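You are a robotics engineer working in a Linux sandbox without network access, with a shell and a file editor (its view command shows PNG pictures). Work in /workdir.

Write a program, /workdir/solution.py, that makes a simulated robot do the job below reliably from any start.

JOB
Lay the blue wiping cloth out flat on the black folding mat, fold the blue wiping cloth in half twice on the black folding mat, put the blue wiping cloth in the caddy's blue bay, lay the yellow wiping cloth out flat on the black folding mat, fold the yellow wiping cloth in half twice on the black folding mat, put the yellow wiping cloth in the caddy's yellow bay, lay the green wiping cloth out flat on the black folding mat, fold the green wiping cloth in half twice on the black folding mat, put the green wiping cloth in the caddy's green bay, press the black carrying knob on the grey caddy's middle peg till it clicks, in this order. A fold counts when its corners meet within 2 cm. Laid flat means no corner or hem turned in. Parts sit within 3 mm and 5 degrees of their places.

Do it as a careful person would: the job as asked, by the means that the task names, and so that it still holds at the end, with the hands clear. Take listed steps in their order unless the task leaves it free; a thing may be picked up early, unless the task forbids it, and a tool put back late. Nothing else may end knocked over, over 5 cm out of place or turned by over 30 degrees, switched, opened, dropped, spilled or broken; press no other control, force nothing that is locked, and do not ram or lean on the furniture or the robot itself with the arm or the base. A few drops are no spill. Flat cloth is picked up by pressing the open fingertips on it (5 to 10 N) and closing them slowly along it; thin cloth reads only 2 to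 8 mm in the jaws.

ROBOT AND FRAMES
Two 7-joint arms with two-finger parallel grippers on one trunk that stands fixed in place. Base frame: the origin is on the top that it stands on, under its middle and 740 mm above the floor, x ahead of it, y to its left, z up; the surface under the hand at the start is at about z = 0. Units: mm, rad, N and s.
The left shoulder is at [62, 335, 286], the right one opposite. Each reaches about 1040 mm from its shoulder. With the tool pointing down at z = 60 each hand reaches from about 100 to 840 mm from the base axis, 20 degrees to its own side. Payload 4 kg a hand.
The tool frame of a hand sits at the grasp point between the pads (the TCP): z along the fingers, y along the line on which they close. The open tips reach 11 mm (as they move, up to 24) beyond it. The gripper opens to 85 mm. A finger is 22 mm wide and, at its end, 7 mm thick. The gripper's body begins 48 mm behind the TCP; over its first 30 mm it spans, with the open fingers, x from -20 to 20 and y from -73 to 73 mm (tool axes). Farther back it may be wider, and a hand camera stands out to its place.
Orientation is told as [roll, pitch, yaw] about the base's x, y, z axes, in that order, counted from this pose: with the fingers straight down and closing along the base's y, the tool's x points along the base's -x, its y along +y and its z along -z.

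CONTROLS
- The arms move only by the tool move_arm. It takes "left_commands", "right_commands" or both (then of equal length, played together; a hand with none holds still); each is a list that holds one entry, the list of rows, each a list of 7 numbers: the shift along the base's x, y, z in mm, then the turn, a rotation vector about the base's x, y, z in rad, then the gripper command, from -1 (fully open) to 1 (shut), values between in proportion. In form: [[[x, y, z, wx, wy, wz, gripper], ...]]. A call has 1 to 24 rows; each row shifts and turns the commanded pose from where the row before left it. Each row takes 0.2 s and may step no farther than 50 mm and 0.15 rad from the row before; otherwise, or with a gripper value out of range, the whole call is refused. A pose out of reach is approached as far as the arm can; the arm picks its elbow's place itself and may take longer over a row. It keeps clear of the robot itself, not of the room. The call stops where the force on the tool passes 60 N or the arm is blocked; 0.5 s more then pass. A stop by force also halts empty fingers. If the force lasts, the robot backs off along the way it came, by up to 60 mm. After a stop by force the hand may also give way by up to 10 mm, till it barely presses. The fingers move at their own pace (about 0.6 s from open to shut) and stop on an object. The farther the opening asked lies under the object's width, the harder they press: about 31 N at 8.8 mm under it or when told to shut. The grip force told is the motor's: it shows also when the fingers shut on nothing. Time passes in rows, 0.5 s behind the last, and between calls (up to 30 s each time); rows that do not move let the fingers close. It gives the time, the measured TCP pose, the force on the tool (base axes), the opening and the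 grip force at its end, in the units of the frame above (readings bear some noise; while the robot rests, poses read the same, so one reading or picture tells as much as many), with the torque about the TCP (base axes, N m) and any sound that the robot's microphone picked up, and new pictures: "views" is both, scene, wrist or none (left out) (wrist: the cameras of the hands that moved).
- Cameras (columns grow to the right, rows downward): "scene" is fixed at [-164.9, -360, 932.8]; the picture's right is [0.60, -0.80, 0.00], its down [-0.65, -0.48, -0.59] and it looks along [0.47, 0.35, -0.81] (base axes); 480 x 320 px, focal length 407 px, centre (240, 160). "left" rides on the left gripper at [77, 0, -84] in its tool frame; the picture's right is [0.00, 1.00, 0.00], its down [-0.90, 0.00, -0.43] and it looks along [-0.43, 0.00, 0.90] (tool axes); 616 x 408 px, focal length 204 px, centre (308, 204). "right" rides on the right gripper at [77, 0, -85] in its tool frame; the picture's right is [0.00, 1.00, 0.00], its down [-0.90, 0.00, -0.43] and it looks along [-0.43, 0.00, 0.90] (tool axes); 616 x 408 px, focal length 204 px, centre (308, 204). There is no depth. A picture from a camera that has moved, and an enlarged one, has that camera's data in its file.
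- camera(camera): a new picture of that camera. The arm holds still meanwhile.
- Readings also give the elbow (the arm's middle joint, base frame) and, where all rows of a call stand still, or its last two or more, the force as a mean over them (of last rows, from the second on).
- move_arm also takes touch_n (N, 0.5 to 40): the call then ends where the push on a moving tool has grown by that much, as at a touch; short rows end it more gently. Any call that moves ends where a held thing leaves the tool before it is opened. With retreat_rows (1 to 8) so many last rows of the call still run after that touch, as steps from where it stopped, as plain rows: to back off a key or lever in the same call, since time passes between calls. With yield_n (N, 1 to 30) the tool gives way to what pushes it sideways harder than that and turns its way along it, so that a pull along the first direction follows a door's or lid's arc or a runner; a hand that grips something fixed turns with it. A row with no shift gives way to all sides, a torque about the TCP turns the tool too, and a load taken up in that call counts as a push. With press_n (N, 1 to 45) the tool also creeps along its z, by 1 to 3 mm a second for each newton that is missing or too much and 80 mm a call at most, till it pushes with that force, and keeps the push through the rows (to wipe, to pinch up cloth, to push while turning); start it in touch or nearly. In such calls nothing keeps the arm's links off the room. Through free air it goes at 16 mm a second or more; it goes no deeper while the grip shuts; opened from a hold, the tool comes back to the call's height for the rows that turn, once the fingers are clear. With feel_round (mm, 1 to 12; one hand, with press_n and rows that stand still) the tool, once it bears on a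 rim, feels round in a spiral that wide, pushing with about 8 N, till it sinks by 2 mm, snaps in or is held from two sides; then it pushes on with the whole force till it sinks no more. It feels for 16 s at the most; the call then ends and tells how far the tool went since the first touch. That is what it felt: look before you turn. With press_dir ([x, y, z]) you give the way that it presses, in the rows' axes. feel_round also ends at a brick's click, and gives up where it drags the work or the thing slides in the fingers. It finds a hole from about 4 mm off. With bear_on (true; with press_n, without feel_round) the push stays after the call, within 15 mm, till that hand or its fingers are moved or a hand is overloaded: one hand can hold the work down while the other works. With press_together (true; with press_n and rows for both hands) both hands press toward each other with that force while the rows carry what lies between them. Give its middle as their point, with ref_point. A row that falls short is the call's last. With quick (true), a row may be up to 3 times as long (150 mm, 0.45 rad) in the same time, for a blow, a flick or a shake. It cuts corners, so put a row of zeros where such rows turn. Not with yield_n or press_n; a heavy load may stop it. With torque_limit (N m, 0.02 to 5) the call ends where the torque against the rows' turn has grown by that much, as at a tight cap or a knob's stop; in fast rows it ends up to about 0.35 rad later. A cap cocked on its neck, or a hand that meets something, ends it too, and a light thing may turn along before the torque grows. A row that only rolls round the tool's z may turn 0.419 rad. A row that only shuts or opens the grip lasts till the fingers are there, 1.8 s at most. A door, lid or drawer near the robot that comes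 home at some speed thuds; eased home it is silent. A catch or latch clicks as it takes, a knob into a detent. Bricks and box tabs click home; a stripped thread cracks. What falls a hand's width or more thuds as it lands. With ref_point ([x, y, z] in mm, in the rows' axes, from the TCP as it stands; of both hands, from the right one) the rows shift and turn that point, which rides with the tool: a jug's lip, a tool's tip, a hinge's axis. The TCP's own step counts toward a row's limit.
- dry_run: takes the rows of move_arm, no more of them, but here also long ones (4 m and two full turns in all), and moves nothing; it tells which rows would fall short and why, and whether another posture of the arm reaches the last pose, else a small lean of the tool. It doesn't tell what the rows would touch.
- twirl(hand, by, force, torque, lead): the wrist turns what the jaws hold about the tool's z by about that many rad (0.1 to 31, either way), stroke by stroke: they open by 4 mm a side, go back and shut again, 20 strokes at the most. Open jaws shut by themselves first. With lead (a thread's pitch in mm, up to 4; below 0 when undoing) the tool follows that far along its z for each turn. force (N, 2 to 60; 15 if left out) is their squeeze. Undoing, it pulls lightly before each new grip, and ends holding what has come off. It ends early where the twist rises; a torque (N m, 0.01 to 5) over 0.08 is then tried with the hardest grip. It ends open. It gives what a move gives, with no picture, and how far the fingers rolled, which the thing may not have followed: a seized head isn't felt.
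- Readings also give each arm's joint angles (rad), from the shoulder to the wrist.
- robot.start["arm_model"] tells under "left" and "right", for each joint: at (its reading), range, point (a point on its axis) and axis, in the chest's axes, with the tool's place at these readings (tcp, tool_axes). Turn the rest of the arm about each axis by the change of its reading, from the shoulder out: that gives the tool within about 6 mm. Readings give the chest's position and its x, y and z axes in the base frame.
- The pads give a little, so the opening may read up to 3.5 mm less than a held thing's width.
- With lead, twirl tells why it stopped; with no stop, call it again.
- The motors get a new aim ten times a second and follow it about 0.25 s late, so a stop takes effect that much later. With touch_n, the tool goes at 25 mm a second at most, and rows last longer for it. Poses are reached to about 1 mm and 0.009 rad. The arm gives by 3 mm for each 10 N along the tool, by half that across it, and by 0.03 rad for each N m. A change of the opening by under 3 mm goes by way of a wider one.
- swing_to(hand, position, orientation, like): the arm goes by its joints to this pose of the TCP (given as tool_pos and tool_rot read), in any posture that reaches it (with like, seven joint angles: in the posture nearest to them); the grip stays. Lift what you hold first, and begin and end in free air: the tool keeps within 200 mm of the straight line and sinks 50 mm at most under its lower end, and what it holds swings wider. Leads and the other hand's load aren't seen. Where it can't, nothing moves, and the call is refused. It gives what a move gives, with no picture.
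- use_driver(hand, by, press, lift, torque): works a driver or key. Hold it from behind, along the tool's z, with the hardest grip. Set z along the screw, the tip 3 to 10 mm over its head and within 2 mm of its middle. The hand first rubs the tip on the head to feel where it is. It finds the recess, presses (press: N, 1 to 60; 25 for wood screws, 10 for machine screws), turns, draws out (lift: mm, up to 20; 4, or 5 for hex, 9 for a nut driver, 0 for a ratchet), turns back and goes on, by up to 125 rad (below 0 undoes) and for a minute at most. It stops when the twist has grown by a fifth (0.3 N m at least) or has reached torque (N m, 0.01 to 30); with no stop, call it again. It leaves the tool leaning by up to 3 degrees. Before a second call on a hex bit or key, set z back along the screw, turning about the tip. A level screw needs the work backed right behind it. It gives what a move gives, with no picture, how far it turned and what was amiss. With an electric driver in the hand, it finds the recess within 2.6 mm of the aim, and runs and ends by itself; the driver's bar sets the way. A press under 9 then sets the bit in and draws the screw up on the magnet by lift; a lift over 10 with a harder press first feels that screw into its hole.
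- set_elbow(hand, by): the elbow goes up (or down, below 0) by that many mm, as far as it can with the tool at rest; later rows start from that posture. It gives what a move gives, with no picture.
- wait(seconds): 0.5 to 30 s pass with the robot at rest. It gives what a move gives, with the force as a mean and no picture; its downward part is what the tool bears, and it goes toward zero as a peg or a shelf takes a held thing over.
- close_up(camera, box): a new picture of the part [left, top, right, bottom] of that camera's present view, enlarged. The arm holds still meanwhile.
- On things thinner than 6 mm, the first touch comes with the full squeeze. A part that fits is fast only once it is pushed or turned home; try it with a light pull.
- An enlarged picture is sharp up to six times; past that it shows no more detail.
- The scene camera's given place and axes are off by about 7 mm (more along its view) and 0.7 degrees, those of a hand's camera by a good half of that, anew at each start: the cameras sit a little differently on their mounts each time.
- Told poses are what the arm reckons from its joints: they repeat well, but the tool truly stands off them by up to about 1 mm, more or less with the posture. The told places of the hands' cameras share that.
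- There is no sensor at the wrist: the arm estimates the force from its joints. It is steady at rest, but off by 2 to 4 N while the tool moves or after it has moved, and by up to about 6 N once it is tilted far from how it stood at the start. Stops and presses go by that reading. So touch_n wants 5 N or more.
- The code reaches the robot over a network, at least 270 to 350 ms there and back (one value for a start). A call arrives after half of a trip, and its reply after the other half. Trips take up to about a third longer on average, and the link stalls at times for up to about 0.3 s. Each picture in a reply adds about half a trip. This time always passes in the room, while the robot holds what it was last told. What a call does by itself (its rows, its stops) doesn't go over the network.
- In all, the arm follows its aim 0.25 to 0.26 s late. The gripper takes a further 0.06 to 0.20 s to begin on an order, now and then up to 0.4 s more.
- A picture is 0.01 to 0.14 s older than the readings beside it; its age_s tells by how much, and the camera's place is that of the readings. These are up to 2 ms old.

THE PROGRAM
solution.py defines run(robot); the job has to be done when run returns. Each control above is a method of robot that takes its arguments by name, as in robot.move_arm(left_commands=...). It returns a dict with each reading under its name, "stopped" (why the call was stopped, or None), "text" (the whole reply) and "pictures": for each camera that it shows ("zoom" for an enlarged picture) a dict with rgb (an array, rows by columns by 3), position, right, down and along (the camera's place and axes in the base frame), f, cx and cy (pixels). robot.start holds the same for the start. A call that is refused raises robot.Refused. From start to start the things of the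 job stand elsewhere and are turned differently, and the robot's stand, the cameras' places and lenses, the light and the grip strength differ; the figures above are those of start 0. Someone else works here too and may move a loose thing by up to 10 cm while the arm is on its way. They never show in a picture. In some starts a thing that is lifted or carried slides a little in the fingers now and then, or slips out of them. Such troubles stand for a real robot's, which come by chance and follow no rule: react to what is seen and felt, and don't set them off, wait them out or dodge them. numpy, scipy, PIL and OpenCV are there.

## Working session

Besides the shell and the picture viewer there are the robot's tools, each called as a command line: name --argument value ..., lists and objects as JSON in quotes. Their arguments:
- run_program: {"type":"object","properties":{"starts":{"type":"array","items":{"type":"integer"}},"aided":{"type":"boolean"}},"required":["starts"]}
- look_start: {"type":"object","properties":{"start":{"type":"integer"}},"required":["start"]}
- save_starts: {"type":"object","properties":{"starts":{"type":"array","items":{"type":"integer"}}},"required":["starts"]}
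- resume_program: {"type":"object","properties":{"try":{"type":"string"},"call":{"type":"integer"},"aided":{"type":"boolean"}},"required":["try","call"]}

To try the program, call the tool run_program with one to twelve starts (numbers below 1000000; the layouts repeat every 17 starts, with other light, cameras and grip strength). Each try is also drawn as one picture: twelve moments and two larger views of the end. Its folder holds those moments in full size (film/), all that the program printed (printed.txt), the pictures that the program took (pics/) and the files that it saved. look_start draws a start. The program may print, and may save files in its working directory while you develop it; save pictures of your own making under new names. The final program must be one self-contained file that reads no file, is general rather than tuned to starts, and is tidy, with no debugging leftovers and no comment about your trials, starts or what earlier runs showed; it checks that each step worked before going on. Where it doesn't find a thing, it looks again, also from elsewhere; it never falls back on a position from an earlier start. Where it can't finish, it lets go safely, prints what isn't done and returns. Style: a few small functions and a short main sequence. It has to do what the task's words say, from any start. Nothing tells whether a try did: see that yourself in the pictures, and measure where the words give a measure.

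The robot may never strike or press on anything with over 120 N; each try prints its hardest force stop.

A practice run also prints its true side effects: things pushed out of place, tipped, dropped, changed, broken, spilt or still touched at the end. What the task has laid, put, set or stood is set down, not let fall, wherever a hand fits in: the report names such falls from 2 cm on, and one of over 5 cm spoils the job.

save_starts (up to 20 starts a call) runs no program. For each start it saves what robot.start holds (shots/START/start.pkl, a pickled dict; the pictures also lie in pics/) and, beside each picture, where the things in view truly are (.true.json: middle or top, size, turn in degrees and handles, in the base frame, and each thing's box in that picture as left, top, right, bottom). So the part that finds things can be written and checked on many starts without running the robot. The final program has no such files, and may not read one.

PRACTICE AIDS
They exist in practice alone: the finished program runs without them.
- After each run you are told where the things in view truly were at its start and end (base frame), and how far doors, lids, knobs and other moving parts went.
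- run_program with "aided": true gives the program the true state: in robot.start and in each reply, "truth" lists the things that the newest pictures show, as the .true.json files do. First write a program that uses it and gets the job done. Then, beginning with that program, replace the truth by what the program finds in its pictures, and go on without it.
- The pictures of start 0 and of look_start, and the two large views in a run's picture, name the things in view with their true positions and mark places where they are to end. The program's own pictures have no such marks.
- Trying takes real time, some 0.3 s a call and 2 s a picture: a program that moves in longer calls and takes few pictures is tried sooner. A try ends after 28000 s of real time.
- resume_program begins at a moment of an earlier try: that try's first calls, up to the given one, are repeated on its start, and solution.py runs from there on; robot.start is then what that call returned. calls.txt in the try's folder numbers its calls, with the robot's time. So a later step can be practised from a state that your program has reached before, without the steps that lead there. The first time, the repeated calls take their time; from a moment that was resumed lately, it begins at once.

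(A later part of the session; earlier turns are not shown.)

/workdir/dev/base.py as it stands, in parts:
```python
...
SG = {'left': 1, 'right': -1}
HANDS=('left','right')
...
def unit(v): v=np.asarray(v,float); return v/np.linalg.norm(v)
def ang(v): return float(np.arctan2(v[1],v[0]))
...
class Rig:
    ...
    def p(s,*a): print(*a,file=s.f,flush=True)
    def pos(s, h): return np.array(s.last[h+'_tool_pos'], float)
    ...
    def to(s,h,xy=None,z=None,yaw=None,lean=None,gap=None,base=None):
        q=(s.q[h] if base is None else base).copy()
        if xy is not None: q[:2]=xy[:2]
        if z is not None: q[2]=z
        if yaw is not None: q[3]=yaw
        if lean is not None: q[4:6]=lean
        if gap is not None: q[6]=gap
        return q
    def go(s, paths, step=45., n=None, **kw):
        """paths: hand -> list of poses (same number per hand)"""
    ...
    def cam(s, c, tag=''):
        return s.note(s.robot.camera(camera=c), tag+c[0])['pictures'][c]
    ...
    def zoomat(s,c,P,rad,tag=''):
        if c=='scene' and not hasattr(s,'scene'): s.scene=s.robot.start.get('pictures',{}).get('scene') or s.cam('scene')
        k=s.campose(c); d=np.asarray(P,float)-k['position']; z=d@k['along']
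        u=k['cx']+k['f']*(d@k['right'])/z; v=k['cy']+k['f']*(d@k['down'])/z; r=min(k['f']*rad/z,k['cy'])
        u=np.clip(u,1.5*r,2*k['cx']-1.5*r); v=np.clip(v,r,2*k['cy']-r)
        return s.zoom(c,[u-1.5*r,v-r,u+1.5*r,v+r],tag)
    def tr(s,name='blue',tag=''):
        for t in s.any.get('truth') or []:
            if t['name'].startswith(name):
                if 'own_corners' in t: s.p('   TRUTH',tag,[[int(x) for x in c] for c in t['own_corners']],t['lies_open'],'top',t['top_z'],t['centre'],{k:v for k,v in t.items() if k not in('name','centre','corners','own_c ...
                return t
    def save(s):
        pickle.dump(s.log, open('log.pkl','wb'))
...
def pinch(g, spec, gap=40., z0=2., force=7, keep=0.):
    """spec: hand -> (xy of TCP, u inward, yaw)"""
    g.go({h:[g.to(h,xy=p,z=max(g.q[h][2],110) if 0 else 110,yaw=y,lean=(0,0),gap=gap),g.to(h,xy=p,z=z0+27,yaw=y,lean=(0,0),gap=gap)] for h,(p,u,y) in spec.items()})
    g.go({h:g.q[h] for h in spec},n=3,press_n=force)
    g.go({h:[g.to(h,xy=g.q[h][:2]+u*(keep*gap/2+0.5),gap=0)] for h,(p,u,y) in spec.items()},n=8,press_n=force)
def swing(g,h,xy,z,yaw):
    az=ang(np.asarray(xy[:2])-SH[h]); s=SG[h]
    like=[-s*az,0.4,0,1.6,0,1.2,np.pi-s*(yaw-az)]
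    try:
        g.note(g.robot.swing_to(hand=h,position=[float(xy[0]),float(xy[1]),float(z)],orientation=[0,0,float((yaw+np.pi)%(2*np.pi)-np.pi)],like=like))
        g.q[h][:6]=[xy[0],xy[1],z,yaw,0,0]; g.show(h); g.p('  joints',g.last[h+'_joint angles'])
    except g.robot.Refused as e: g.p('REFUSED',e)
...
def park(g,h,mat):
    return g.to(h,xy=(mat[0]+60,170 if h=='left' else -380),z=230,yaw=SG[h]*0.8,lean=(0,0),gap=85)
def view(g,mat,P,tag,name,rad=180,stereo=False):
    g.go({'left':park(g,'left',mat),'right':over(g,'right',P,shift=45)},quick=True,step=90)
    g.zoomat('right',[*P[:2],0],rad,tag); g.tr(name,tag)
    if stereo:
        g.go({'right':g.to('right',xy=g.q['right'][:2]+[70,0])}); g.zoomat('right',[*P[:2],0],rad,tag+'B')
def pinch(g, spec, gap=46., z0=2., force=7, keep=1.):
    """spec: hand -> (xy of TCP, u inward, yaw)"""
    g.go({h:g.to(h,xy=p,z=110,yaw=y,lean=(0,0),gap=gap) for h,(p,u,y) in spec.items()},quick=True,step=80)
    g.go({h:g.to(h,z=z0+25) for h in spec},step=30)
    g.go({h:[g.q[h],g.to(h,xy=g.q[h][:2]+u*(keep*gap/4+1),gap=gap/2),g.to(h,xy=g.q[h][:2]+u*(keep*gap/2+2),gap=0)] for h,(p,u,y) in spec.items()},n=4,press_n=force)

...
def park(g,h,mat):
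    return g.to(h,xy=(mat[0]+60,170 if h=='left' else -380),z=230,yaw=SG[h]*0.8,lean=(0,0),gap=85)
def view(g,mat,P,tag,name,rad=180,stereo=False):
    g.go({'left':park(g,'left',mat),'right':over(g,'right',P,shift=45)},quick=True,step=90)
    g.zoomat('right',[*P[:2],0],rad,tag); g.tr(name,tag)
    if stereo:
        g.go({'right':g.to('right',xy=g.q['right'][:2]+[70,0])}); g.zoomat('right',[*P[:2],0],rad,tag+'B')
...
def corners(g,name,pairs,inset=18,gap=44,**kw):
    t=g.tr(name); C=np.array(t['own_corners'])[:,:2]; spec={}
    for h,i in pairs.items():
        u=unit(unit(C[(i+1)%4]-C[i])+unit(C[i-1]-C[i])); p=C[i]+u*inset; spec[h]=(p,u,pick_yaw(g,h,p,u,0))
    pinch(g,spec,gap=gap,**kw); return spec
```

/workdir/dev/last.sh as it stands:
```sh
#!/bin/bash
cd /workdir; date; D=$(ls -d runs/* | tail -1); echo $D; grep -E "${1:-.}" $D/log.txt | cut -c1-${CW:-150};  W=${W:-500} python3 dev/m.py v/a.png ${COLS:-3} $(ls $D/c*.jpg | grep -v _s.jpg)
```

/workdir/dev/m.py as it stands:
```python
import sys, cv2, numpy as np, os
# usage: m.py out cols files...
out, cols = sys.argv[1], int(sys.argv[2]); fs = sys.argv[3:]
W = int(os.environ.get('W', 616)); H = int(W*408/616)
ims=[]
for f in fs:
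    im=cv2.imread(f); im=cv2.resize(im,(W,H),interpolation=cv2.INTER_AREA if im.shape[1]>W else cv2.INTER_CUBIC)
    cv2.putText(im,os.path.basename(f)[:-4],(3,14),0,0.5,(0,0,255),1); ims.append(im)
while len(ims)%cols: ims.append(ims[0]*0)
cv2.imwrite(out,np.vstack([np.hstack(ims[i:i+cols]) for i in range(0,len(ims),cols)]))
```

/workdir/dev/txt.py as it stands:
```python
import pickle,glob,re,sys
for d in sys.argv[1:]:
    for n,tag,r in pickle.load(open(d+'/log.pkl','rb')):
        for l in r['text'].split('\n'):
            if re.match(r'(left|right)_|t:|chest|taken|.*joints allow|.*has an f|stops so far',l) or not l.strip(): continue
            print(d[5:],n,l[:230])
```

View /workdir/v/a.png

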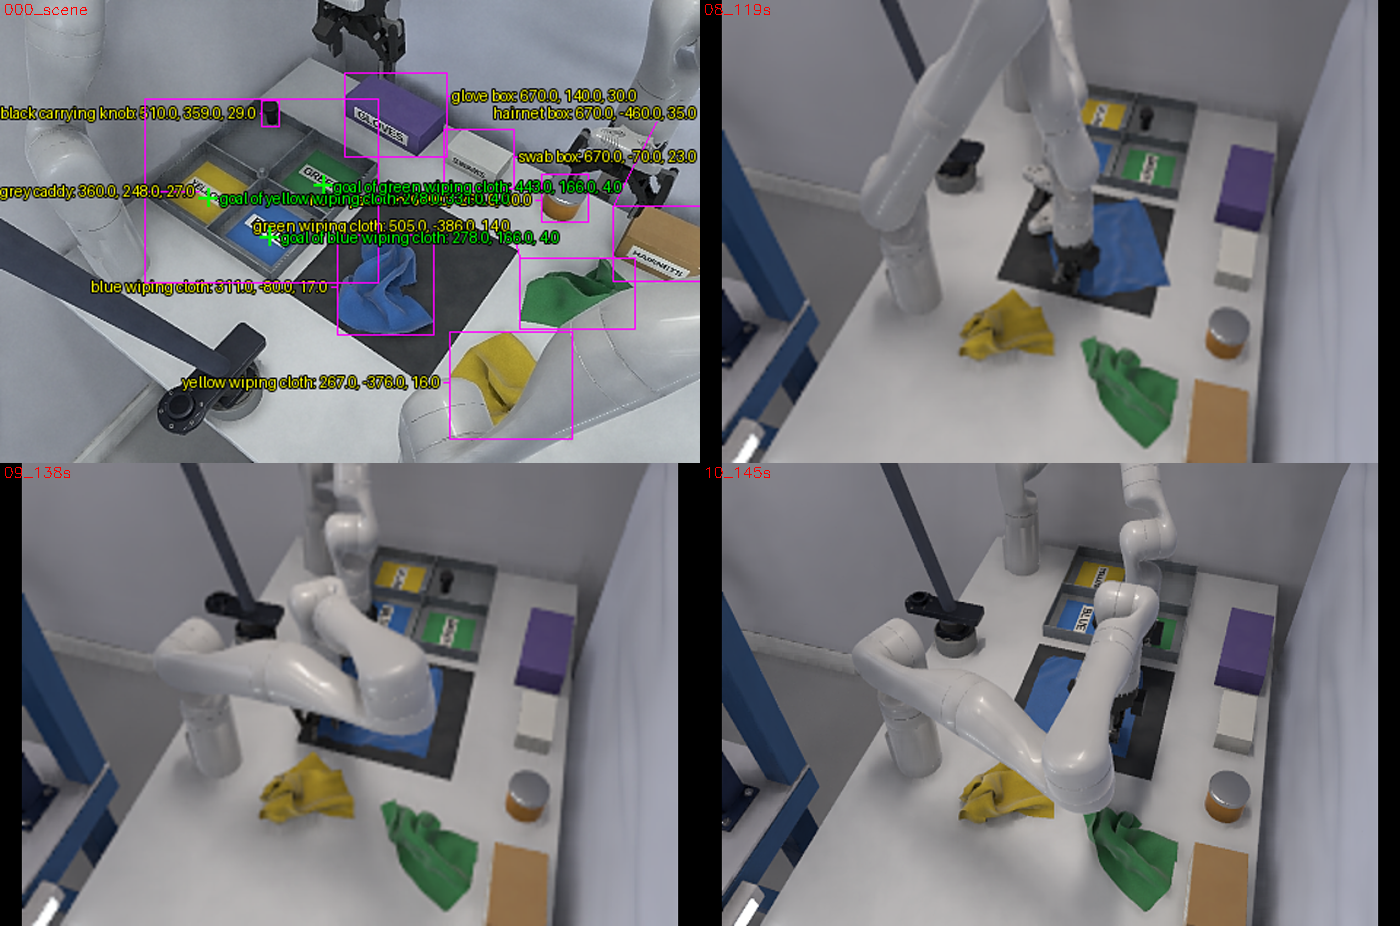

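```bash
cd /workdir
cat > dev/e11.py <<'E'
def drape(g,hs,base,d,drop,zend=34,step=20,lift=20):
    """base: hand-> xy of touch-down of the hem, d: drag direction"""
    W=[(-10,drop+25+lift),(15,drop+18),(drop*.55,drop*.72+20),(drop*.85,drop*.35+22),(drop+3,zend)]
    g.go({h:g.to(h,xy=base[h]+d*W[0][0],z=W[0][1]) for h in hs},step=30)
    g.go({h:[g.to(h,xy=base[h]+d*a,z=z) for a,z in W[1:]] for h in hs},step=step)
def letgo(g,hs,gap=40):
    g.go({h:[g.to(h,gap=gap,z=g.q[h][2]+1),g.to(h,gap=gap,z=110)] for h in hs},n=4)
def run(robot):
    g = Rig(robot)
    try:
        g.cam('scene'); mat=np.array(g.tr('black fold')['top']); name='blue'
        swing(g,'left',(mat[0]+60,170),280,0.8); swing(g,'right',(mat[0]+60,-330),300,-0.8)
        g.cam('scene')
        sp=corners(g,name,{'left':0,'right':1},inset=36,gap=44); g.tr(name,'pinched')
        def P(x,z,half,**k): return {h:g.to(h,xy=(mat[0]+x,mat[1]+SG[h]*half),z=z,yaw=-SG[h]*0.5,**k) for h in HANDS}
        g.go(P(0,280,76),step=30); g.tr(name,'moved')
        g.go(P(0,280,105),step=4,touch_n=5); g.tr(name,'taut'); g.zoomat('right',g.pos('right'),70,'held')
        half=(g.q['left'][1]-g.q['right'][1])/2-2
        drape(g,HANDS,{h:mat[:2]+[-120,SG[h]*half] for h in HANDS},np.array([1,0.]),205); letgo(g,HANDS)
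        view(g,mat,mat,'laid',name)
        C=np.array(g.tr(name)['own_corners'])[:,:2]
        a=(C[2]+C[3])/2; b=(C[0]+C[1])/2; e=unit(b-a); u=np.array([-e[1],e[0]])
        pinch(g,{'left':(a+e*20,u,ang(e)),'right':(b-e*20,u,ang(e))},gap=44,keep=-0.09)
        g.go({h:g.to(h,z=140) for h in HANDS},step=25); g.tr(name,'up');  g.zoomat('left',g.pos('left')-[0,0,50],100,'held')
        drape(g,HANDS,{h:g.q[h][:2]-u*50 for h in HANDS},u,100); letgo(g,HANDS)
        view(g,mat,mat,'fold1',name,stereo=True)
        t=g.tr(name); m=np.array(t['centre'][:2])
        pinch(g,{'left':(m,e,ang(e)+1.57)},gap=60,keep=-0.07,z0=4) if not g.go({'right':park(g,'right',mat)},quick=True,step=90) is None else 0
        g.go({'left':g.to('left',z=140)},step=25); g.tr(name,'up');  g.zoomat('left',g.pos('left')-[0,0,50],100,'held')
        drape(g,['left'],{'left':m-e*50},e,95,zend=38); letgo(g,['left'])
        view(g,mat,mat,'fold2',name,stereo=True)
    finally:
        g.save()
E
cat dev/base.py dev/e11.py > solution.py
```

```text
(no output)
```

resume_program --try "013_start5" --call 48 --aided true

```text
start 5: the program ran to its end; ended at 201 s after 40 calls; force stops 0; side effects: none; picture: runs/015_start5/film.png
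truly, at the start (base frame, mm): blue wiping cloth middle [339.0, -49.0, 17.0], its own corners [[345.0, 41.0, 3.0], [382.0, -77.0, 3.0], [373.0, -162.0, 11.0], [297.0, -19.0, 4.0]], 42% lying open; black folding mat top [360.0, -95.0, 2.0], turned -90.0 degrees; caddy's blue bay top [278.0, 166.0, 4.0], turned -90.0 degrees; yellow wiping cloth middle [246.0, -372.0, 23.0], its own corners [[181.0, -368.0, 5.0], [192.0, -438.0, 6.0], [364.0, -379.0, 1.0], [238.0, -269.0, 1.0]], 33% lying open; caddy's yellow bay top [278.0, 331.0, 4.0], turned -90.0 degrees; green wiping cloth middle [506.0, -396.0, 17.0], its own corners [[432.0, -331.0, 23.0], [527.0, -343.0, 1.0], [599.0, -369.0, 1.0], [562.0, -504.0, 7.0]], 36% lying open; caddy's green bay top [443.0, 166.0, 4.0], turned -90.0 degrees; black carrying knob middle [405.0, 313.0, 29.0], turned -152.0 degrees; grey caddy middle [360.0, 248.0, 27.0], turned -90.0 degrees; glove box middle [670.0, 140.0, 30.0], turned -93.0 degrees; swab box middle [670.0, -70.0, 23.0], turned -91.0 degrees; hand paste tin middle [670.0, -260.0, 30.0], turned -90.0 degrees
truly, at the end (base frame, mm): blue wiping cloth middle [414.0, -27.0, 13.0], its own corners [[418.0, 23.0, 3.0], [445.0, -93.0, 40.0], [301.0, -37.0, 3.0], [318.0, 15.0, 3.0]], 44% lying open; black folding mat top [360.0, -95.0, 2.0], turned -90.0 degrees; caddy's blue bay top [273.0, 188.0, 4.0], turned -90.0 degrees; yellow wiping cloth middle [246.0, -372.0, 23.0], its own corners [[181.0, -368.0, 5.0], [192.0, -438.0, 6.0], [364.0, -379.0, 1.0], [238.0, -269.0, 1.0]], 33% lying open; caddy's yellow bay top [274.0, 353.0, 4.0], turned -90.0 degrees; green wiping cloth middle [506.0, -396.0, 17.0], its own corners [[432.0, -331.0, 23.0], [527.0, -343.0,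 1.0], [599.0, -369.0, 1.0], [562.0, -504.0, 7.0]], 36% lying open; caddy's green bay top [438.0, 187.0, 4.0], turned -90.0 degrees; black carrying knob middle [402.0, 335.0, 29.0], turned -153.0 degrees; grey caddy middle [356.0, 270.0, 27.0], turned -90.0 degrees; glove box middle [670.0, 140.0, 30.0], turned -93.0 degrees; swab box middle [670.0, -70.0, 23.0], turned -91.0 degrees; hand paste tin middle [670.0, -260.0, 30.0], turned -90.0 degrees
```

```bash
cd /workdir; COLS=4 W=450 CW=115 dev/last.sh 'TRUTH|SHORT|RESY|ff=[1-9][0-9]' | uniq; python3 dev/txt.py $(ls -d runs/* | tail -1)
```

```text
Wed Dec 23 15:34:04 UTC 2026
runs/015_start5
   TRUTH  [[441, 59, 2], [549, -157, 1], [341, -266, 1], [242, -49, 3]] 0.95 top 16.0 [396.0, -101.0, 4.0] {}
#7 [17] t=118.8 l p=[424.0, 1.9, 26.9] yaw=-0.30 F=[0.7, 2.7, 6.7] o=0.8 ff=36.7 j7=2.463 el=[314, 170, 579] 
#7 [17] t=118.8 r p=[494.8, -138.7, 26.5] yaw=-1.88 F=[1.3, 1.1, 4.8] o=2.0 ff=37.3 j7=1.3 el=[293, -137, 578] 
   TRUTH pinched [[435, 14, 2], [513, -148, 2], [342, -266, 1], [242, -47, 3]] 0.86 top 21.0 [394.0, -103.0, 5.0] {
#8 [32] t=123.7 l p=[357.3, -21.1, 279.0] yaw=-0.50 F=[-0.3, -2.9, -0.6] o=0.8 ff=37.1 j7=2.62 el=[205, 242, 671] 
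#8 [32] t=123.7 r p=[357.3, -170.7, 278.8] yaw=0.50 F=[1.4, 4.5, -0.1] o=2.0 ff=36.9 j7=3.067 el=[115, -337, 703] 
   TRUTH moved [[380, 6, 259], [352, -158, 245], [473, -179, 105], [374, -8, 58]] 0.16 top 276.0 [373.0, -102.0, 18
#9 [36] t=125.2 l p=[356.9, -18.6, 279.5] yaw=-0.50 F=[-1.1, -2.8, -1.1] o=0.8 ff=36.6 j7=2.627 el=[204, 243, 672] 
#9 [36] t=125.2 r p=[357.0, -173.2, 278.5] yaw=0.50 F=[0.7, 5.1, 0.9] o=2.0 ff=36.6 j7=3.056 el=[117, -343, 703] st
   TRUTH taut [[383, 5, 259], [353, -160, 251], [466, -178, 102], [380, -10, 59]] 0.15 top 274.0 [370.0, -101.0, 18
#11 [44] t=127.6 l p=[231.2, -18.8, 249.1] yaw=-0.50 F=[0.2, -2.0, -0.1] o=0.8 ff=37.1 j7=2.368 el=[153, 257, 689] 
#11 [44] t=127.6 r p=[230.0, -171.3, 249.3] yaw=0.50 F=[1.9, 3.0, -0.7] o=2.0 ff=36.4 j7=3.053 el=[2, -333, 703] 
#12 [56] t=131.8 l p=[449.4, -19.2, 33.5] yaw=-0.50 F=[-0.5, -2.4, 1.1] o=0.8 ff=36.5 j7=2.642 el=[335, 174, 564] 
#12 [56] t=131.8 r p=[447.8, -170.6, 33.2] yaw=0.50 F=[0.6, 2.3, -0.2] o=2.0 ff=36.4 j7=2.78 el=[338, -312, 600] 
   TRUTH laid [[501, 4, 3], [448, -142, 15], [404, -117, 3], [273, -27, 3]] 0.57 top 26.0 [403.0, -100.0, 8.0] {}
   TRUTH  [[501, 4, 3], [448, -142, 15], [404, -117, 3], [273, -27, 3]] 0.57 top 26.0 [403.0, -100.0, 8.0] {}
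SHORT left 100 [0.607, 0.513, -0.239, 1.728, 0.148, 0.916, 1.937]
RESYNC rot left
SHORT right 62 [0.403, 0.49, -0.248, 1.726, 0.126, 0.944, 2.079]
RESYNC rot right
#18 [89] t=151.1 l p=[382.1, 14.0, 26.8] yaw=0.30 F=[-2.4, -1.0, 7.4] o=1.6 ff=36.5 j7=1.878 el=[286, 165, 599] 
#18 [89] t=151.1 r p=[430.8, -85.3, 27.7] yaw=-0.37 F=[-0.2, -0.5, 7.6] o=0.0 ff=29.7 j7=1.981 el=[315, -213, 600] 
#19 [95] t=153.1 l p=[380.9, 16.7, 138.3] yaw=0.30 F=[0.1, 0.4, -1.5] o=1.6 ff=37.0 j7=1.911 el=[240, 215, 647] 
#19 [95] t=153.1 r p=[429.8, -85.2, 139.7] yaw=-0.37 F=[1.3, 0.1, 0.4] o=0.0 ff=30.6 j7=2.023 el=[257, -255, 649] 
   TRUTH up [[443, 89, 58], [442, -75, 32], [403, -106, 4], [360, 9, 42]] 0.41 top 127.0 [398.0, -40.0, 36.0] {}
#21 [100] t=155.1 l p=[382.0, -43.4, 142.9] yaw=0.30 F=[-0.4, 2.1, 1.0] o=1.6 ff=37.1 j7=1.843 el=[245, 176, 631] 
#21 [100] t=155.1 r p=[430.7, -145.0, 144.3] yaw=-0.37 F=[1.4, 0.2, -1.8] o=0.0 ff=29.7 j7=2.166 el=[241, -287, 662
#22 [108] t=157.9 l p=[380.0, 66.8, 32.6] yaw=0.30 F=[-1.1, -3.0, 1.8] o=1.6 ff=36.4 j7=1.922 el=[288, 199, 614] 
#22 [108] t=157.9 r p=[428.8, -32.8, 33.1] yaw=-0.37 F=[3.7, -1.7, -1.1] o=0.0 ff=30.0 j7=1.899 el=[313, -188, 591]
   TRUTH fold1 [[477, 81, 1], [425, -80, 34], [399, -104, 3], [364, -2, 12]] 0.53 top 34.0 [393.0, -32.0, 8.0] {}
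   TRUTH  [[477, 81, 1], [425, -80, 34], [399, -104, 3], [364, -2, 12]] 0.53 top 34.0 [393.0, -32.0, 8.0] {}
#32 [158] t=187.2 l p=[391.3, -29.3, 138.7] yaw=1.59 F=[0.2, -0.8, -1.7] o=2.8 ff=36.9 j7=1.07 el=[162, 97, 620] 
   TRUTH up [[427, 19, 29], [395, -100, 125], [358, -60, 9], [368, 8, 6]] 0.21 top 136.0 [389.0, -31.0, 84.0] {}
#34 [162] t=188.9 l p=[331.9, -31.1, 138.6] yaw=1.59 F=[-0.1, -1.5, 0.7] o=2.8 ff=36.9 j7=0.969 el=[126, 110, 639] 
#35 [170] t=191.8 l p=[440.6, -29.8, 37.0] yaw=1.59 F=[-0.1, -0.3, -0.1] o=2.8 ff=37.1 j7=1.187 el=[227, 57, 559] 
   TRUTH fold2 [[418, 23, 3], [445, -93, 40], [301, -37, 3], [318, 15, 3]] 0.44 top 40.0 [414.0, -27.0, 13.0] {}
015_start5 9 stopped in row 3 (right hand): the force on the tool changed by as much as was asked; the commanded pose now lies on the row's line, as far along as the tool got
015_start5 16 left hand out of reach, approached as far as the arm can: row 3 (row 3: the arm would meet the other arm; short by 30.0 mm and 0.087 rad)
```

View /workdir/v/a.png

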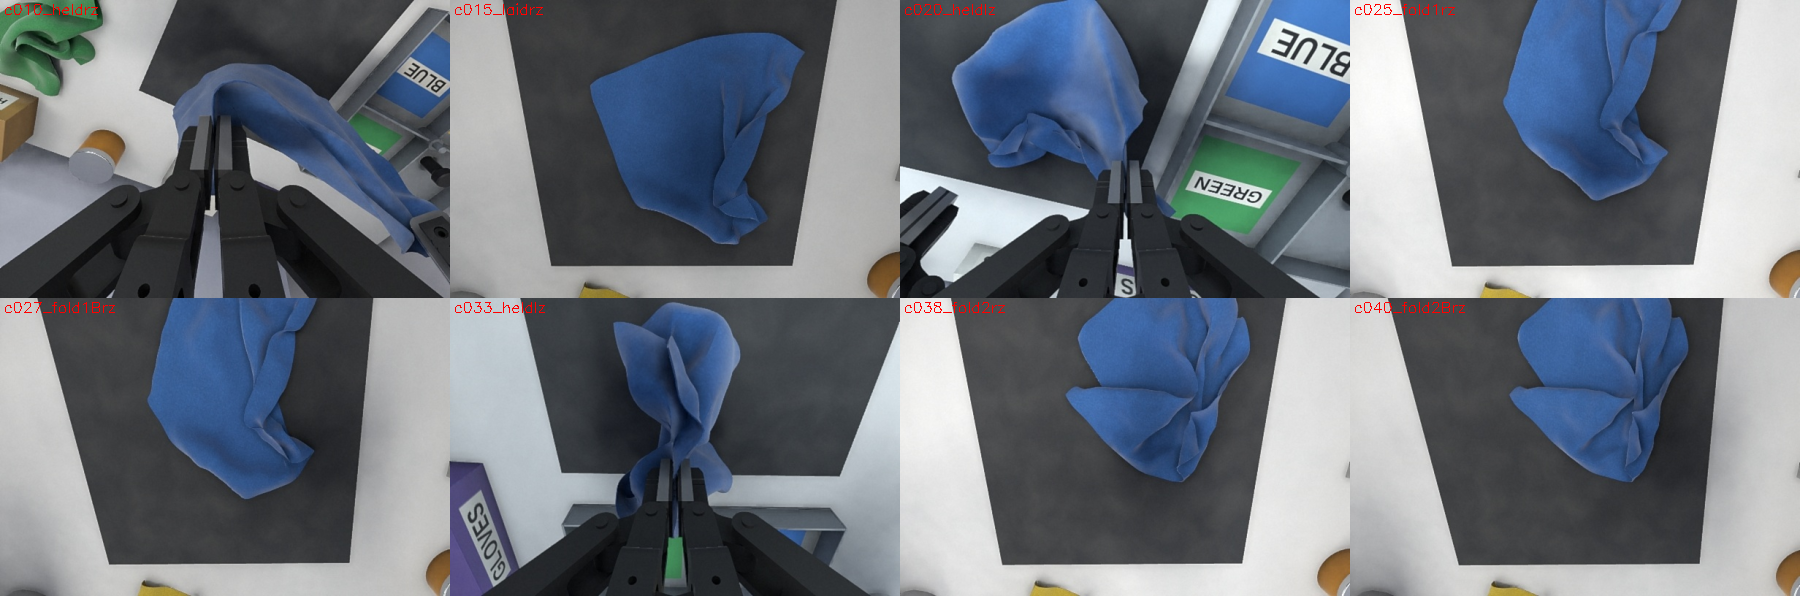

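```bash
cd /workdir; sed -n '1,/^def run/p' dev/e11.py | head -n -1 >> dev/base.py
cat > dev/e12.py <<'E'
def run(robot):
    g = Rig(robot)
    try:
        g.cam('scene'); mat=np.array(g.tr('black fold')['top']); name='blue'
        swing(g,'right',(mat[0]+60,-330),300,-0.8)
        g.cam('scene')
        C=np.array(g.tr(name)['own_corners'])[:,:2]; C[3]=(218,24)
        a=(C[2]+C[3])/2; b=(C[0]+C[1])/2; e=unit(b-a); u=np.array([-e[1],e[0]])
        pinch(g,{'left':(a+e*20,u,ang(e)),'right':(b-e*20,u,ang(e))},gap=44,keep=-0.09)
        g.go({h:g.to(h,z=150) for h in HANDS},step=25); g.tr(name,'up');  g.zoomat('left',g.pos('left')-[0,0,50],100,'held')
        drape(g,HANDS,{h:g.q[h][:2]-u*50 for h in HANDS},u,100); g.tr(name,'down'); letgo(g,HANDS)
        view(g,mat,mat,'fold1',name,stereo=True)
        t=g.tr(name); m=np.array(t['centre'][:2])
        g.go({'right':park(g,'right',mat)},quick=True,step=90)
        pinch(g,{'left':(m,e,ang(e)+1.57)},gap=60,keep=-0.07,z0=4)
        g.go({'left':g.to('left',z=140)},step=25); g.tr(name,'up');  g.zoomat('left',g.pos('left')-[0,0,50],100,'held')
        drape(g,['left'],{'left':m-e*50},e,95,zend=38); letgo(g,['left'])
        view(g,mat,mat,'fold2',name,stereo=True)
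    finally:
        g.save()
E
cat dev/base.py dev/e12.py > solution.py; cat > dev/l2.sh <<'E'
#!/bin/bash
cd /workdir; COLS=${COLS:-4} W=${W:-420} CW=${CW:-115} dev/last.sh "${1:-TRUTH [a-z]|SHORT|RESY}" | uniq; python3 dev/txt.py $(ls -d runs/* | tail -1)
E
chmod +x dev/l2.sh; sed -i 's/grep -v _s.jpg/grep -v -e _s.jpg -e Brz.jpg/' dev/last.sh; tail -3 runs/014_start5/calls.txt
```

```text
73 150.9 s close_up
74 152.3 s move_arm
75 152.7 s close_up
```

resume_program --try "014_start5" --call 74 --aided true

```text
start 5: the program ran to its end; ended at 217 s after 28 calls; force stops 1, the hardest at 65 N; side effects: none; picture: runs/016_start5/film.png
truly, at the start (base frame, mm): blue wiping cloth middle [339.0, -49.0, 17.0], its own corners [[345.0, 41.0, 3.0], [382.0, -77.0, 3.0], [373.0, -162.0, 11.0], [297.0, -19.0, 4.0]], 42% lying open; black folding mat top [360.0, -95.0, 2.0], turned -90.0 degrees; caddy's blue bay top [278.0, 166.0, 4.0], turned -90.0 degrees; yellow wiping cloth middle [246.0, -372.0, 23.0], its own corners [[181.0, -368.0, 5.0], [192.0, -438.0, 6.0], [364.0, -379.0, 1.0], [238.0, -269.0, 1.0]], 33% lying open; caddy's yellow bay top [278.0, 331.0, 4.0], turned -90.0 degrees; green wiping cloth middle [506.0, -396.0, 17.0], its own corners [[432.0, -331.0, 23.0], [527.0, -343.0, 1.0], [599.0, -369.0, 1.0], [562.0, -504.0, 7.0]], 36% lying open; caddy's green bay top [443.0, 166.0, 4.0], turned -90.0 degrees; black carrying knob middle [405.0, 313.0, 29.0], turned -152.0 degrees; grey caddy middle [360.0, 248.0, 27.0], turned -90.0 degrees; glove box middle [670.0, 140.0, 30.0], turned -93.0 degrees; swab box middle [670.0, -70.0, 23.0], turned -91.0 degrees; hand paste tin middle [670.0, -260.0, 30.0], turned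 -90.0 degrees
truly, at the end (base frame, mm): blue wiping cloth middle [361.0, -84.0, 10.0], its own corners [[317.0, -134.0, 3.0], [333.0, -149.0, 5.0], [311.0, -149.0, 11.0], [323.0, -135.0, 13.0]], 25% lying open; black folding mat top [360.0, -95.0, 2.0], turned -90.0 degrees; caddy's blue bay top [278.0, 166.0, 4.0], turned -90.0 degrees; yellow wiping cloth middle [246.0, -372.0, 23.0], its own corners [[181.0, -368.0, 5.0], [192.0, -438.0, 6.0], [364.0, -379.0, 1.0], [238.0, -269.0, 1.0]], 33% lying open; caddy's yellow bay top [278.0, 331.0, 4.0], turned -90.0 degrees; green wiping cloth middle [506.0, -396.0, 17.0], its own corners [[432.0, -331.0, 23.0], [527.0, -343.0, 1.0], [599.0, -369.0, 1.0], [562.0, -504.0, 7.0]], 36% lying open; caddy's green bay top [443.0, 166.0, 4.0], turned -90.0 degrees; black carrying knob middle [405.0, 313.0, 29.0], turned -152.0 degrees; grey caddy middle [360.0, 248.0, 27.0], turned -90.0 degrees; glove box middle [670.0, 140.0, 30.0], turned -93.0 degrees; swab box middle [670.0, -70.0, 23.0], turned -91.0 degrees; hand paste tin middle [670.0, -260.0, 30.0], turned -90.0 degrees
```

```bash
cd /workdir; dev/l2.sh 'TRUTH [a-z]|SHORT|RESY|F=\[[^]]*, [4-9]\.[0-9]\]'
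```

```text
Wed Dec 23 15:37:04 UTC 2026
runs/016_start5
#6 [23] t=173.5 l p=[245.7, -97.5, 27.1] yaw=0.05 F=[0.2, 0.8, 8.4] o=2.0 ff=36.7 j7=1.477 el=[261, 103, 578] 
#6 [23] t=173.5 r p=[440.7, -87.3, 26.9] yaw=0.05 F=[3.2, 0.6, 6.3] o=2.0 ff=36.6 j7=2.267 el=[331, -234, 592] 
   TRUTH up [[459, -78, 18], [448, -76, 19], [224, -96, 19], [238, -92, 26]] 0.11 top 140.0 [343.0, -90.0, 74.0] {}
   TRUTH down [[456, -109, 23], [459, -129, 6], [225, -149, 10], [242, -133, 11]] 0.47 top 24.0 [343.0, -87.0, 6.0]
   TRUTH fold1 [[455, -112, 23], [459, -131, 6], [225, -150, 11], [242, -134, 11]] 0.5 top 25.0 [343.0, -87.0, 6.0]
#19 [66] t=201.0 l p=[342.6, -87.5, 27.9] yaw=1.62 F=[-0.7, -1.9, 7.4] o=2.4 ff=26.7 j7=0.956 el=[169, 37, 567] 
   TRUTH up [[356, -136, 6], [333, -148, 29], [312, -144, 28], [327, -130, 34]] 0.09 top 142.0 [342.0, -88.0, 72.0]
   TRUTH fold2 [[317, -134, 3], [333, -149, 5], [311, -149, 11], [323, -135, 13]] 0.25 top 39.0 [361.0, -84.0, 10.0
```

View /workdir/v/a.png

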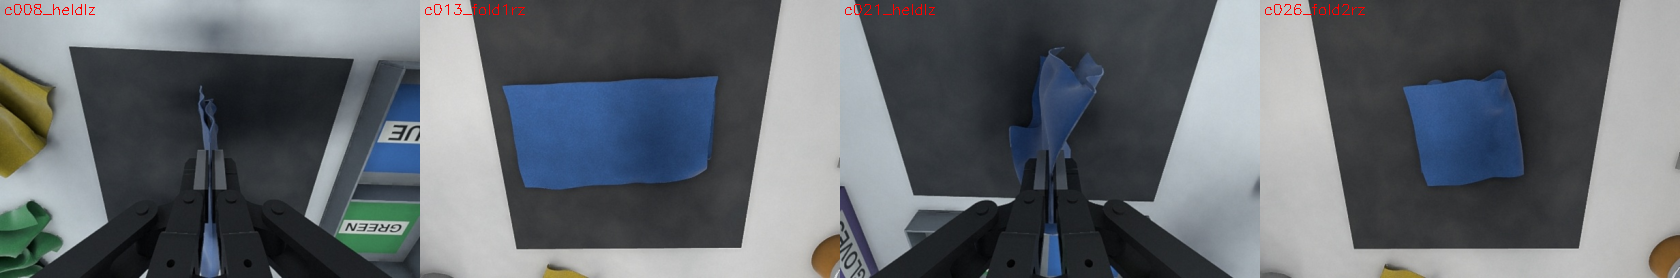

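```bash
cd /workdir
python3 - <<'E'
import cv2,numpy as np
D='runs/016_start5/'
a=[cv2.imread(D+f) for f in ('c008_heldlz.jpg','c013_fold1rz.jpg','c021_heldlz.jpg','c026_fold2rz.jpg')]
c=[a[0][100:260,230:390],a[1][130:290,300:460],a[2][50:260,220:430],a[3][90:290,190:390]]
cv2.imwrite('v/a.png',np.hstack([cv2.resize(x,(420,420),interpolation=cv2.INTER_CUBIC) for x in c]))
E
```

```text
(no output)
```

View /workdir/v/a.png

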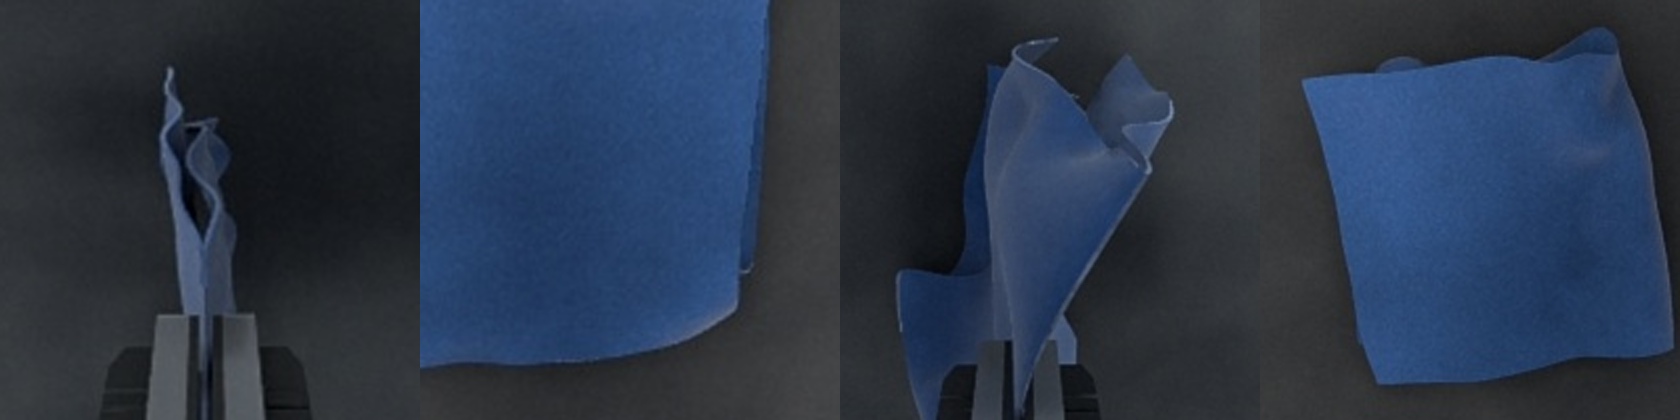

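```bash
cd /workdir; cat > dev/data.py <<'E'
import pickle,glob,cv2,numpy as np,re
def views(pat,tagpat):
    for d in sorted(glob.glob(pat)):
        try: log=pickle.load(open(d+'/log.pkl','rb'))
        except Exception: continue
        for n,tag,r in log:
            if re.search(tagpat,tag) and r['pictures']:
                pic=dict(next(iter(r['pictures'].values()))); pic['rgb']=cv2.imread(f'{d}/c{n:03d}_{tag}.jpg')[:,:,::-1]
                yield d,n,tag,pic,{t['name']:t for t in r.get('truth') or []}
def sheet(ims,cols,out='v/a.png'):
    while len(ims)%cols: ims.append(ims[0]*0)
    cv2.imwrite(out,np.vstack([np.hstack(ims[i:i+cols]) for i in range(0,len(ims),cols)]))
E
python3 - <<'E'
import sys; sys.path.insert(0,'dev')
from data import *
import json
for d in sorted(glob.glob('runs/012*')):
    m={}
    for n,tag,r in pickle.load(open(d+'/log.pkl','rb')):
        for t in r.get('truth') or []:
            if 'own_corners' in t and t['top_z']<70:
                C=np.array(t['own_corners']); s=np.linalg.norm(C-np.roll(C,1,0),axis=1); m[t['name'][0]]=np.maximum(m.get(t['name'][0],0),s).round()
    print(d,{k:v.tolist() for k,v in m.items()})
for s in range(17):
    T={}
    for f in glob.glob(f'shots/{s}/**/*.true.json',recursive=True):
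        j=json.load(open(f)); j=j if isinstance(j,list) else j.get('things',j)
        for t in j: T[t['name']]=t
    st=pickle.load(open(f'shots/{s}/start.pkl','rb'))
    g=lambda n:[int(x) for x in (T[n].get('centre') or T[n].get('top') or T[n].get('middle'))[:2]] if n in T else None
    print(s,g('black folding mat'),g('grey caddy'),'knob',g('black carrying knob'),'L',np.round(st['left_tool_pos']),'R',np.round(st['right_tool_pos']),[round(st['pictures'][c]['f']) for c in('scene','left','right')],st['pictures']['left']['rgb'].shape)
print(T['black carrying knob'],T['grey caddy'])
E
```

```text
runs/012_start1 {'b': [239.0, 181.0, 180.0, 168.0], 'y': [244.0, 241.0, 231.0, 195.0], 'g': [244.0, 181.0, 161.0, 238.0]}
runs/012_start11 {'b': [192.0, 215.0, 116.0, 184.0], 'y': [129.0, 128.0, 208.0, 164.0], 'g': [234.0, 170.0, 245.0, 214.0]}
runs/012_start13 {'b': [222.0, 215.0, 181.0, 243.0], 'y': [138.0, 169.0, 220.0, 159.0], 'g': [236.0, 199.0, 128.0, 172.0]}
runs/012_start16 {'b': [172.0, 122.0, 123.0, 182.0], 'y': [243.0, 136.0, 231.0, 220.0], 'g': [210.0, 178.0, 234.0, 220.0]}
runs/012_start2 {'b': [230.0, 202.0, 180.0, 179.0], 'y': [239.0, 178.0, 233.0, 235.0], 'g': [176.0, 144.0, 146.0, 181.0]}
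runs/012_start3 {'b': [219.0, 205.0, 227.0, 243.0], 'y': [198.0, 92.0, 220.0, 177.0], 'g': [194.0, 142.0, 157.0, 173.0]}
runs/012_start4 {'b': [183.0, 134.0, 163.0, 198.0], 'y': [171.0, 246.0, 244.0, 204.0], 'g': [236.0, 244.0, 150.0, 237.0]}
runs/012_start6 {'b': [159.0, 151.0, 108.0, 175.0], 'y': [129.0, 115.0, 192.0, 206.0], 'g': [237.0, 203.0, 100.0, 127.0]}
runs/012_start8 {'b': [232.0, 182.0, 127.0, 167.0], 'y': [240.0, 241.0, 218.0, 218.0], 'g': [236.0, 170.0, 225.0, 178.0]}
runs/012_start9 {'b': [219.0, 213.0, 181.0, 165.0], 'y': [205.0, 245.0, 222.0, 227.0], 'g': [239.0, 186.0, 244.0, 165.0]}
0 [360, -95] [360, 248] knob [510, 359] L [453.  79. 341.] R [ 503. -332.  254.] [407, 204, 204] (408, 616, 3)
1 [360, -95] [360, 248] knob [480, 316] L [455.  62. 242.] R [ 460. -290.  254.] [346, 204, 204] (408, 616, 3)
2 [310, -95] [310, 248] knob [403, 284] L [457.  54. 268.] R [ 499. -385.  258.] [333, 204, 204] (408, 616, 3)
3 [360, -95] [360, 248] knob [442, 233] L [542.  42. 300.] R [ 440. -320.  293.] [312, 204, 204] (408, 616, 3)
4 [360, -95] [360, 248] knob [472, 371] L [542.  43. 319.] R [ 512. -398.  272.] [387, 204, 204] (408, 616, 3)
5 [360, -95] [360, 248] knob [405, 313] L [447. 106. 312.] R [ 363. -281.  348.] [440, 204, 204] (408, 616, 3)
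6 [360, -95] [360, 248] knob [474, 357] L [448. 106. 254.] R [ 436. -326.  256.] [289, 204, 204] (408, 616, 3)
7 [360, -95] [360, 248] knob [475, 313] L [459.  36. 257.] R [ 376. -267.  320.] [431, 204, 204] (408, 616, 3)
8 [360, -95] [360, 248] knob [510, 385] L [537.  80. 308.] R [ 423. -341.  252.] [384, 204, 204] (408, 616, 3)
9 [360, -95] [360, 248] knob [424, 351] L [453.  82. 317.] R [ 419. -346.  276.] [440, 204, 204] (408, 616, 3)
10 [360, -95] [360, 248] knob [480, 354] L [538.  72. 305.] R [ 378. -262.  333.] [306, 204, 204] (408, 616, 3)
11 [360, -95] [360, 248] knob [423, 280] L [451.  91. 273.] R [ 473. -356.  304.] [328, 204, 204] (408, 616, 3)
12 [360, -95] [360, 248] knob [417, 306] L [451.  88. 287.] R [ 508. -449.  329.] [398, 204, 204] (408, 616, 3)
13 [360, -95] [360, 248] knob [493, 373] L [369.  71. 339.] R [ 520. -389.  264.] [392, 204, 204] (408, 616, 3)
14 [310, -95] [310, 248] knob [490, 304] L [448. 101. 293.] R [ 458. -428.  274.] [440, 204, 204] (408, 616, 3)
15 [360, -95] [360, 248] knob [409, 321] L [542.  45. 291.] R [ 462. -406.  296.] [323, 204, 204] (408, 616, 3)
16 [360, -95] [360, 248] knob [377, 332] L [450.  94. 247.] R [ 518. -406.  290.] [307, 204, 204] (408, 616, 3)
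{'name': 'black carrying knob', 'centre': [377.0, 332.0, 29.0], 'size': [36.0, 35.0, 50.0], 'yaw': 37.0, 'tilt': 0, 'foot_top_z': [4.0, 54.0], 'box': [462, 90, 515, 122]} {'name': 'grey caddy', 'centre': [360.0, 248.0, 27.0], 'size': [332.0, 332.0, 54.0], 'yaw': -90.0, 'tilt': 0, 'foot_top_z': [0.0, 54.0], 'box': [295, 0, 599, 209]}
```

```bash
cd /workdir; cat > dev/vis.py <<'E'
import numpy as np, cv2
from scipy.ndimage import gaussian_filter1d
SIDE = 245.0
HUES = {'blue': (195, 240), 'yellow': (40, 70), 'green': (105, 165)}
def unit(v): v=np.asarray(v,float); return v/max(np.linalg.norm(v),1e-9)
def cross(a,b): return a[...,0]*b[...,1]-a[...,1]*b[...,0]
def project(pic, points):
    d = points - np.asarray(pic['position'])
    depth = np.maximum(d @ pic['along'], 1.0)
    return np.stack([pic['cx'] + pic['f'] * (d @ pic['right']) / depth,
                     pic['cy'] + pic['f'] * (d @ pic['down']) / depth], -1)
class Plan:
    """A picture redrawn on a level plane, one pixel to the millimetre."""
    def __init__(self, pic, centre, half=260, z=3.0):
        self.origin = np.asarray(centre[:2], float) - half
        x, y = np.meshgrid(*(o + np.arange(2 * half) for o in self.origin))
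        uv = project(pic, np.dstack([x, y, np.full_like(x, z)])).astype(np.float32)
        rows, cols = pic['rgb'].shape[:2]
        self.seen = ((uv >= 0) & (uv <= (cols - 1, rows - 1))).all(2)
        rgb = cv2.remap(np.asarray(pic['rgb'], np.float32), uv - 0.5, None, cv2.INTER_LINEAR, borderMode=cv2.BORDER_REPLICATE)
        rgb = cv2.GaussianBlur(rgb, (0, 0), 0.6)
        grey = self.seen & (np.ptp(rgb, axis=2) < 0.3 * rgb.max(2))
        cast = np.median(rgb[grey] / (rgb[grey].mean(1, keepdims=True) + 1), axis=0) if grey.any() else 1.0
        self.rgb = (rgb / cast).astype(np.float32)
        self.hue, self.saturation, self.value = cv2.split(cv2.cvtColor(self.rgb, cv2.COLOR_RGB2HSV))
    def coloured(self, colour):
        low, high = HUES[colour]
        return self.seen & (self.hue > low) & (self.hue < high) & (self.saturation > 0.28) & (self.saturation*self.value>14)
    def outlines(self, mask, least):
        mask = cv2.morphologyEx(mask.astype(np.uint8), cv2.MORPH_CLOSE, np.ones((3, 3), np.uint8))
        found = cv2.findContours(mask, cv2.RETR_EXTERNAL, cv2.CHAIN_APPROX_NONE)[0]
        found = sorted((c for c in found if cv2.contourArea(c) > least), key=cv2.contourArea, reverse=True)
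        return [c[:, 0] + self.origin for c in found]
def resample(ring):
    ring = gaussian_filter1d(ring, 1.0, axis=0, mode='wrap')
    if cross(ring, np.roll(ring, -1, 0)).sum() < 0: ring = ring[::-1]
    closed = np.vstack([ring, ring[:1]])
    along = np.r_[0, np.cumsum(np.linalg.norm(np.diff(closed, axis=0), axis=1))]
    return np.column_stack([np.interp(np.arange(along[-1]), along, closed[:, k]) for k in (0, 1)])
def line(points):
    middle = points.mean(0)
    way = np.linalg.svd(points - middle)[2][0]
    way = way*np.sign(way @ (points[-1] - points[0]))
    return middle, way, np.abs(cross(points - middle, way)).max()
def cands(plan, ring):
    n=len(ring)
    a=np.roll(ring,-8,0)-ring; b=ring-np.roll(ring,8,0)
    turn=np.arctan2(cross(b,a),(a*b).sum(1))
    mask=np.zeros(plan.value.shape,np.uint8); cv2.fillPoly(mask,[np.round(ring-plan.origin).astype(np.int32)],1)
    inner=cv2.erode(mask,np.ones((7,7),np.uint8))>0
    lv=np.log(plan.rgb+15); m=cv2.erode(mask,np.ones((3,3),np.uint8)).astype(np.float32)[...,None]
    bl=lambda s:cv2.GaussianBlur(lv*m,(0,0),s)/(cv2.GaussianBlur(m,(0,0),s)[...,None]+1e-6)
    rough=np.abs(bl(1.2)-bl(4)).max(2)*inner
    yy,xx=np.nonzero(inner); P=np.c_[xx,yy]+plan.origin; rv=rough[inner]
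    out=[]
    for i in range(n):
        if turn[i]>0.6 and turn[i]>=turn.take(range(i-9,i+10),mode='wrap').max():
            (p,u,e1),(q,v,e2)=[line(ring.take(i+s*np.arange(3,22),0,mode='wrap')) for s in (1,-1)]
            if abs(cross(u,v))<0.1: continue
            tip=p+u*cross(q-p,v)/cross(u,v)
            angle=np.degrees(np.arccos(u@v)); blunt=np.linalg.norm(ring-tip,axis=1).min()
            runs=[]
            for s in (1,-1):
                t=np.abs(turn.take(i+s*np.arange(9,270),mode='wrap'))>0.42
                runs.append(9+(np.argmax(t) if t.any() else 261))
            near=np.linalg.norm(P-ring[i],axis=1)<42
            out.append(dict(i=i,p=tip if blunt<4 else ring[i],u=unit(u+v),angle=angle,blunt=blunt,bend=max(e1,e2),runs=runs,rough=np.percentile(rv[near],95) if near.any() else 1))
    return out,rough
E
cat > dev/t1.py <<'E'
import sys; sys.path.insert(0,'dev')
from data import *; from vis import *
ims=[];X=[]
for d,n,tag,pic,T in views('runs/012*','(0|1|laid)rz'):
    col=re.match('blue|yellow|green',tag)[0]; t=T.get(col+' wiping cloth')
    if not t: continue
    pl=Plan(pic,t['centre'],170); o=pl.outlines(pl.coloured(col),3000)
    if not o: continue
    ring=resample(o[0]); C,rough=cands(pl,ring)
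    im=np.clip(pl.rgb*pl.seen[...,None]*1.2,0,255).astype(np.uint8)[:,:,::-1].copy()
    im[rough>0.04]=im[rough>0.04]//2+np.array([127,0,127],np.uint8)
    px=lambda p:tuple(np.round(np.array(p[:2])-pl.origin).astype(int).tolist())
    cv2.polylines(im,[np.round(ring-pl.origin).astype(np.int32)],True,(255,255,255),1)
    TC=np.array(t['own_corners'])
    for c in TC: cv2.circle(im,px(c),7,(0,0,255),1)
    for c in C:
        e=np.linalg.norm(TC[:,:2]-c['p'],axis=1).min()
        X.append([e,c['angle'],c['blunt'],c['bend'],min(c['runs']),max(c['runs']),c['rough']])
        cv2.circle(im,px(c['p']),2,(0,255,255) if c['blunt']<2.2 else (255,255,0),-1)
    ims.append(im[::-1].copy())
sheet(ims[:30],6)
X=np.array(X); np.save('v/X.npy',X); np.set_printoptions(precision=3,suppress=True)
for nm,m in (('true',X[:,0]<11),('near',(X[:,0]>=11)&(X[:,0]<30)),('false',X[:,0]>=30)):
    print(nm,m.sum()); print(np.percentile(X[m],[10,25,50,75,90],axis=0))
print(len(ims))
E
python3 dev/t1.py
```

```text
true 197
[[  2.176  77.634   0.423   0.294   9.     18.6     0.022]
 [  3.919  85.654   1.065   0.378  12.     37.      0.03 ]
 [  5.876  91.085   1.48    0.625  36.    123.      0.072]
 [  7.728 102.158   2.07    1.397  90.    228.      0.125]
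 [  8.855 129.199   2.909   2.314 161.2   238.      0.212]]
near 86
[[ 12.805  83.846   0.312   0.506   9.     11.5     0.028]
 [ 15.821  91.998   0.46    0.911   9.     19.25    0.037]
 [ 19.5   119.83    1.036   1.742  10.     42.      0.084]
 [ 24.423 143.975   1.962   2.268  37.25  142.75    0.135]
 [ 28.317 158.283   3.292   2.928  77.    210.      0.206]]
false 210
[[ 33.108  77.844   0.289   0.468   9.     12.      0.028]
 [ 38.809  90.969   0.453   0.695   9.     25.      0.05 ]
 [ 47.55  112.995   0.929   1.218  12.5    51.5     0.105]
 [ 65.578 134.958   2.064   2.267  31.75   95.      0.148]
 [ 83.503 151.186   2.953   3.07   56.4   162.1     0.203]]
79
```

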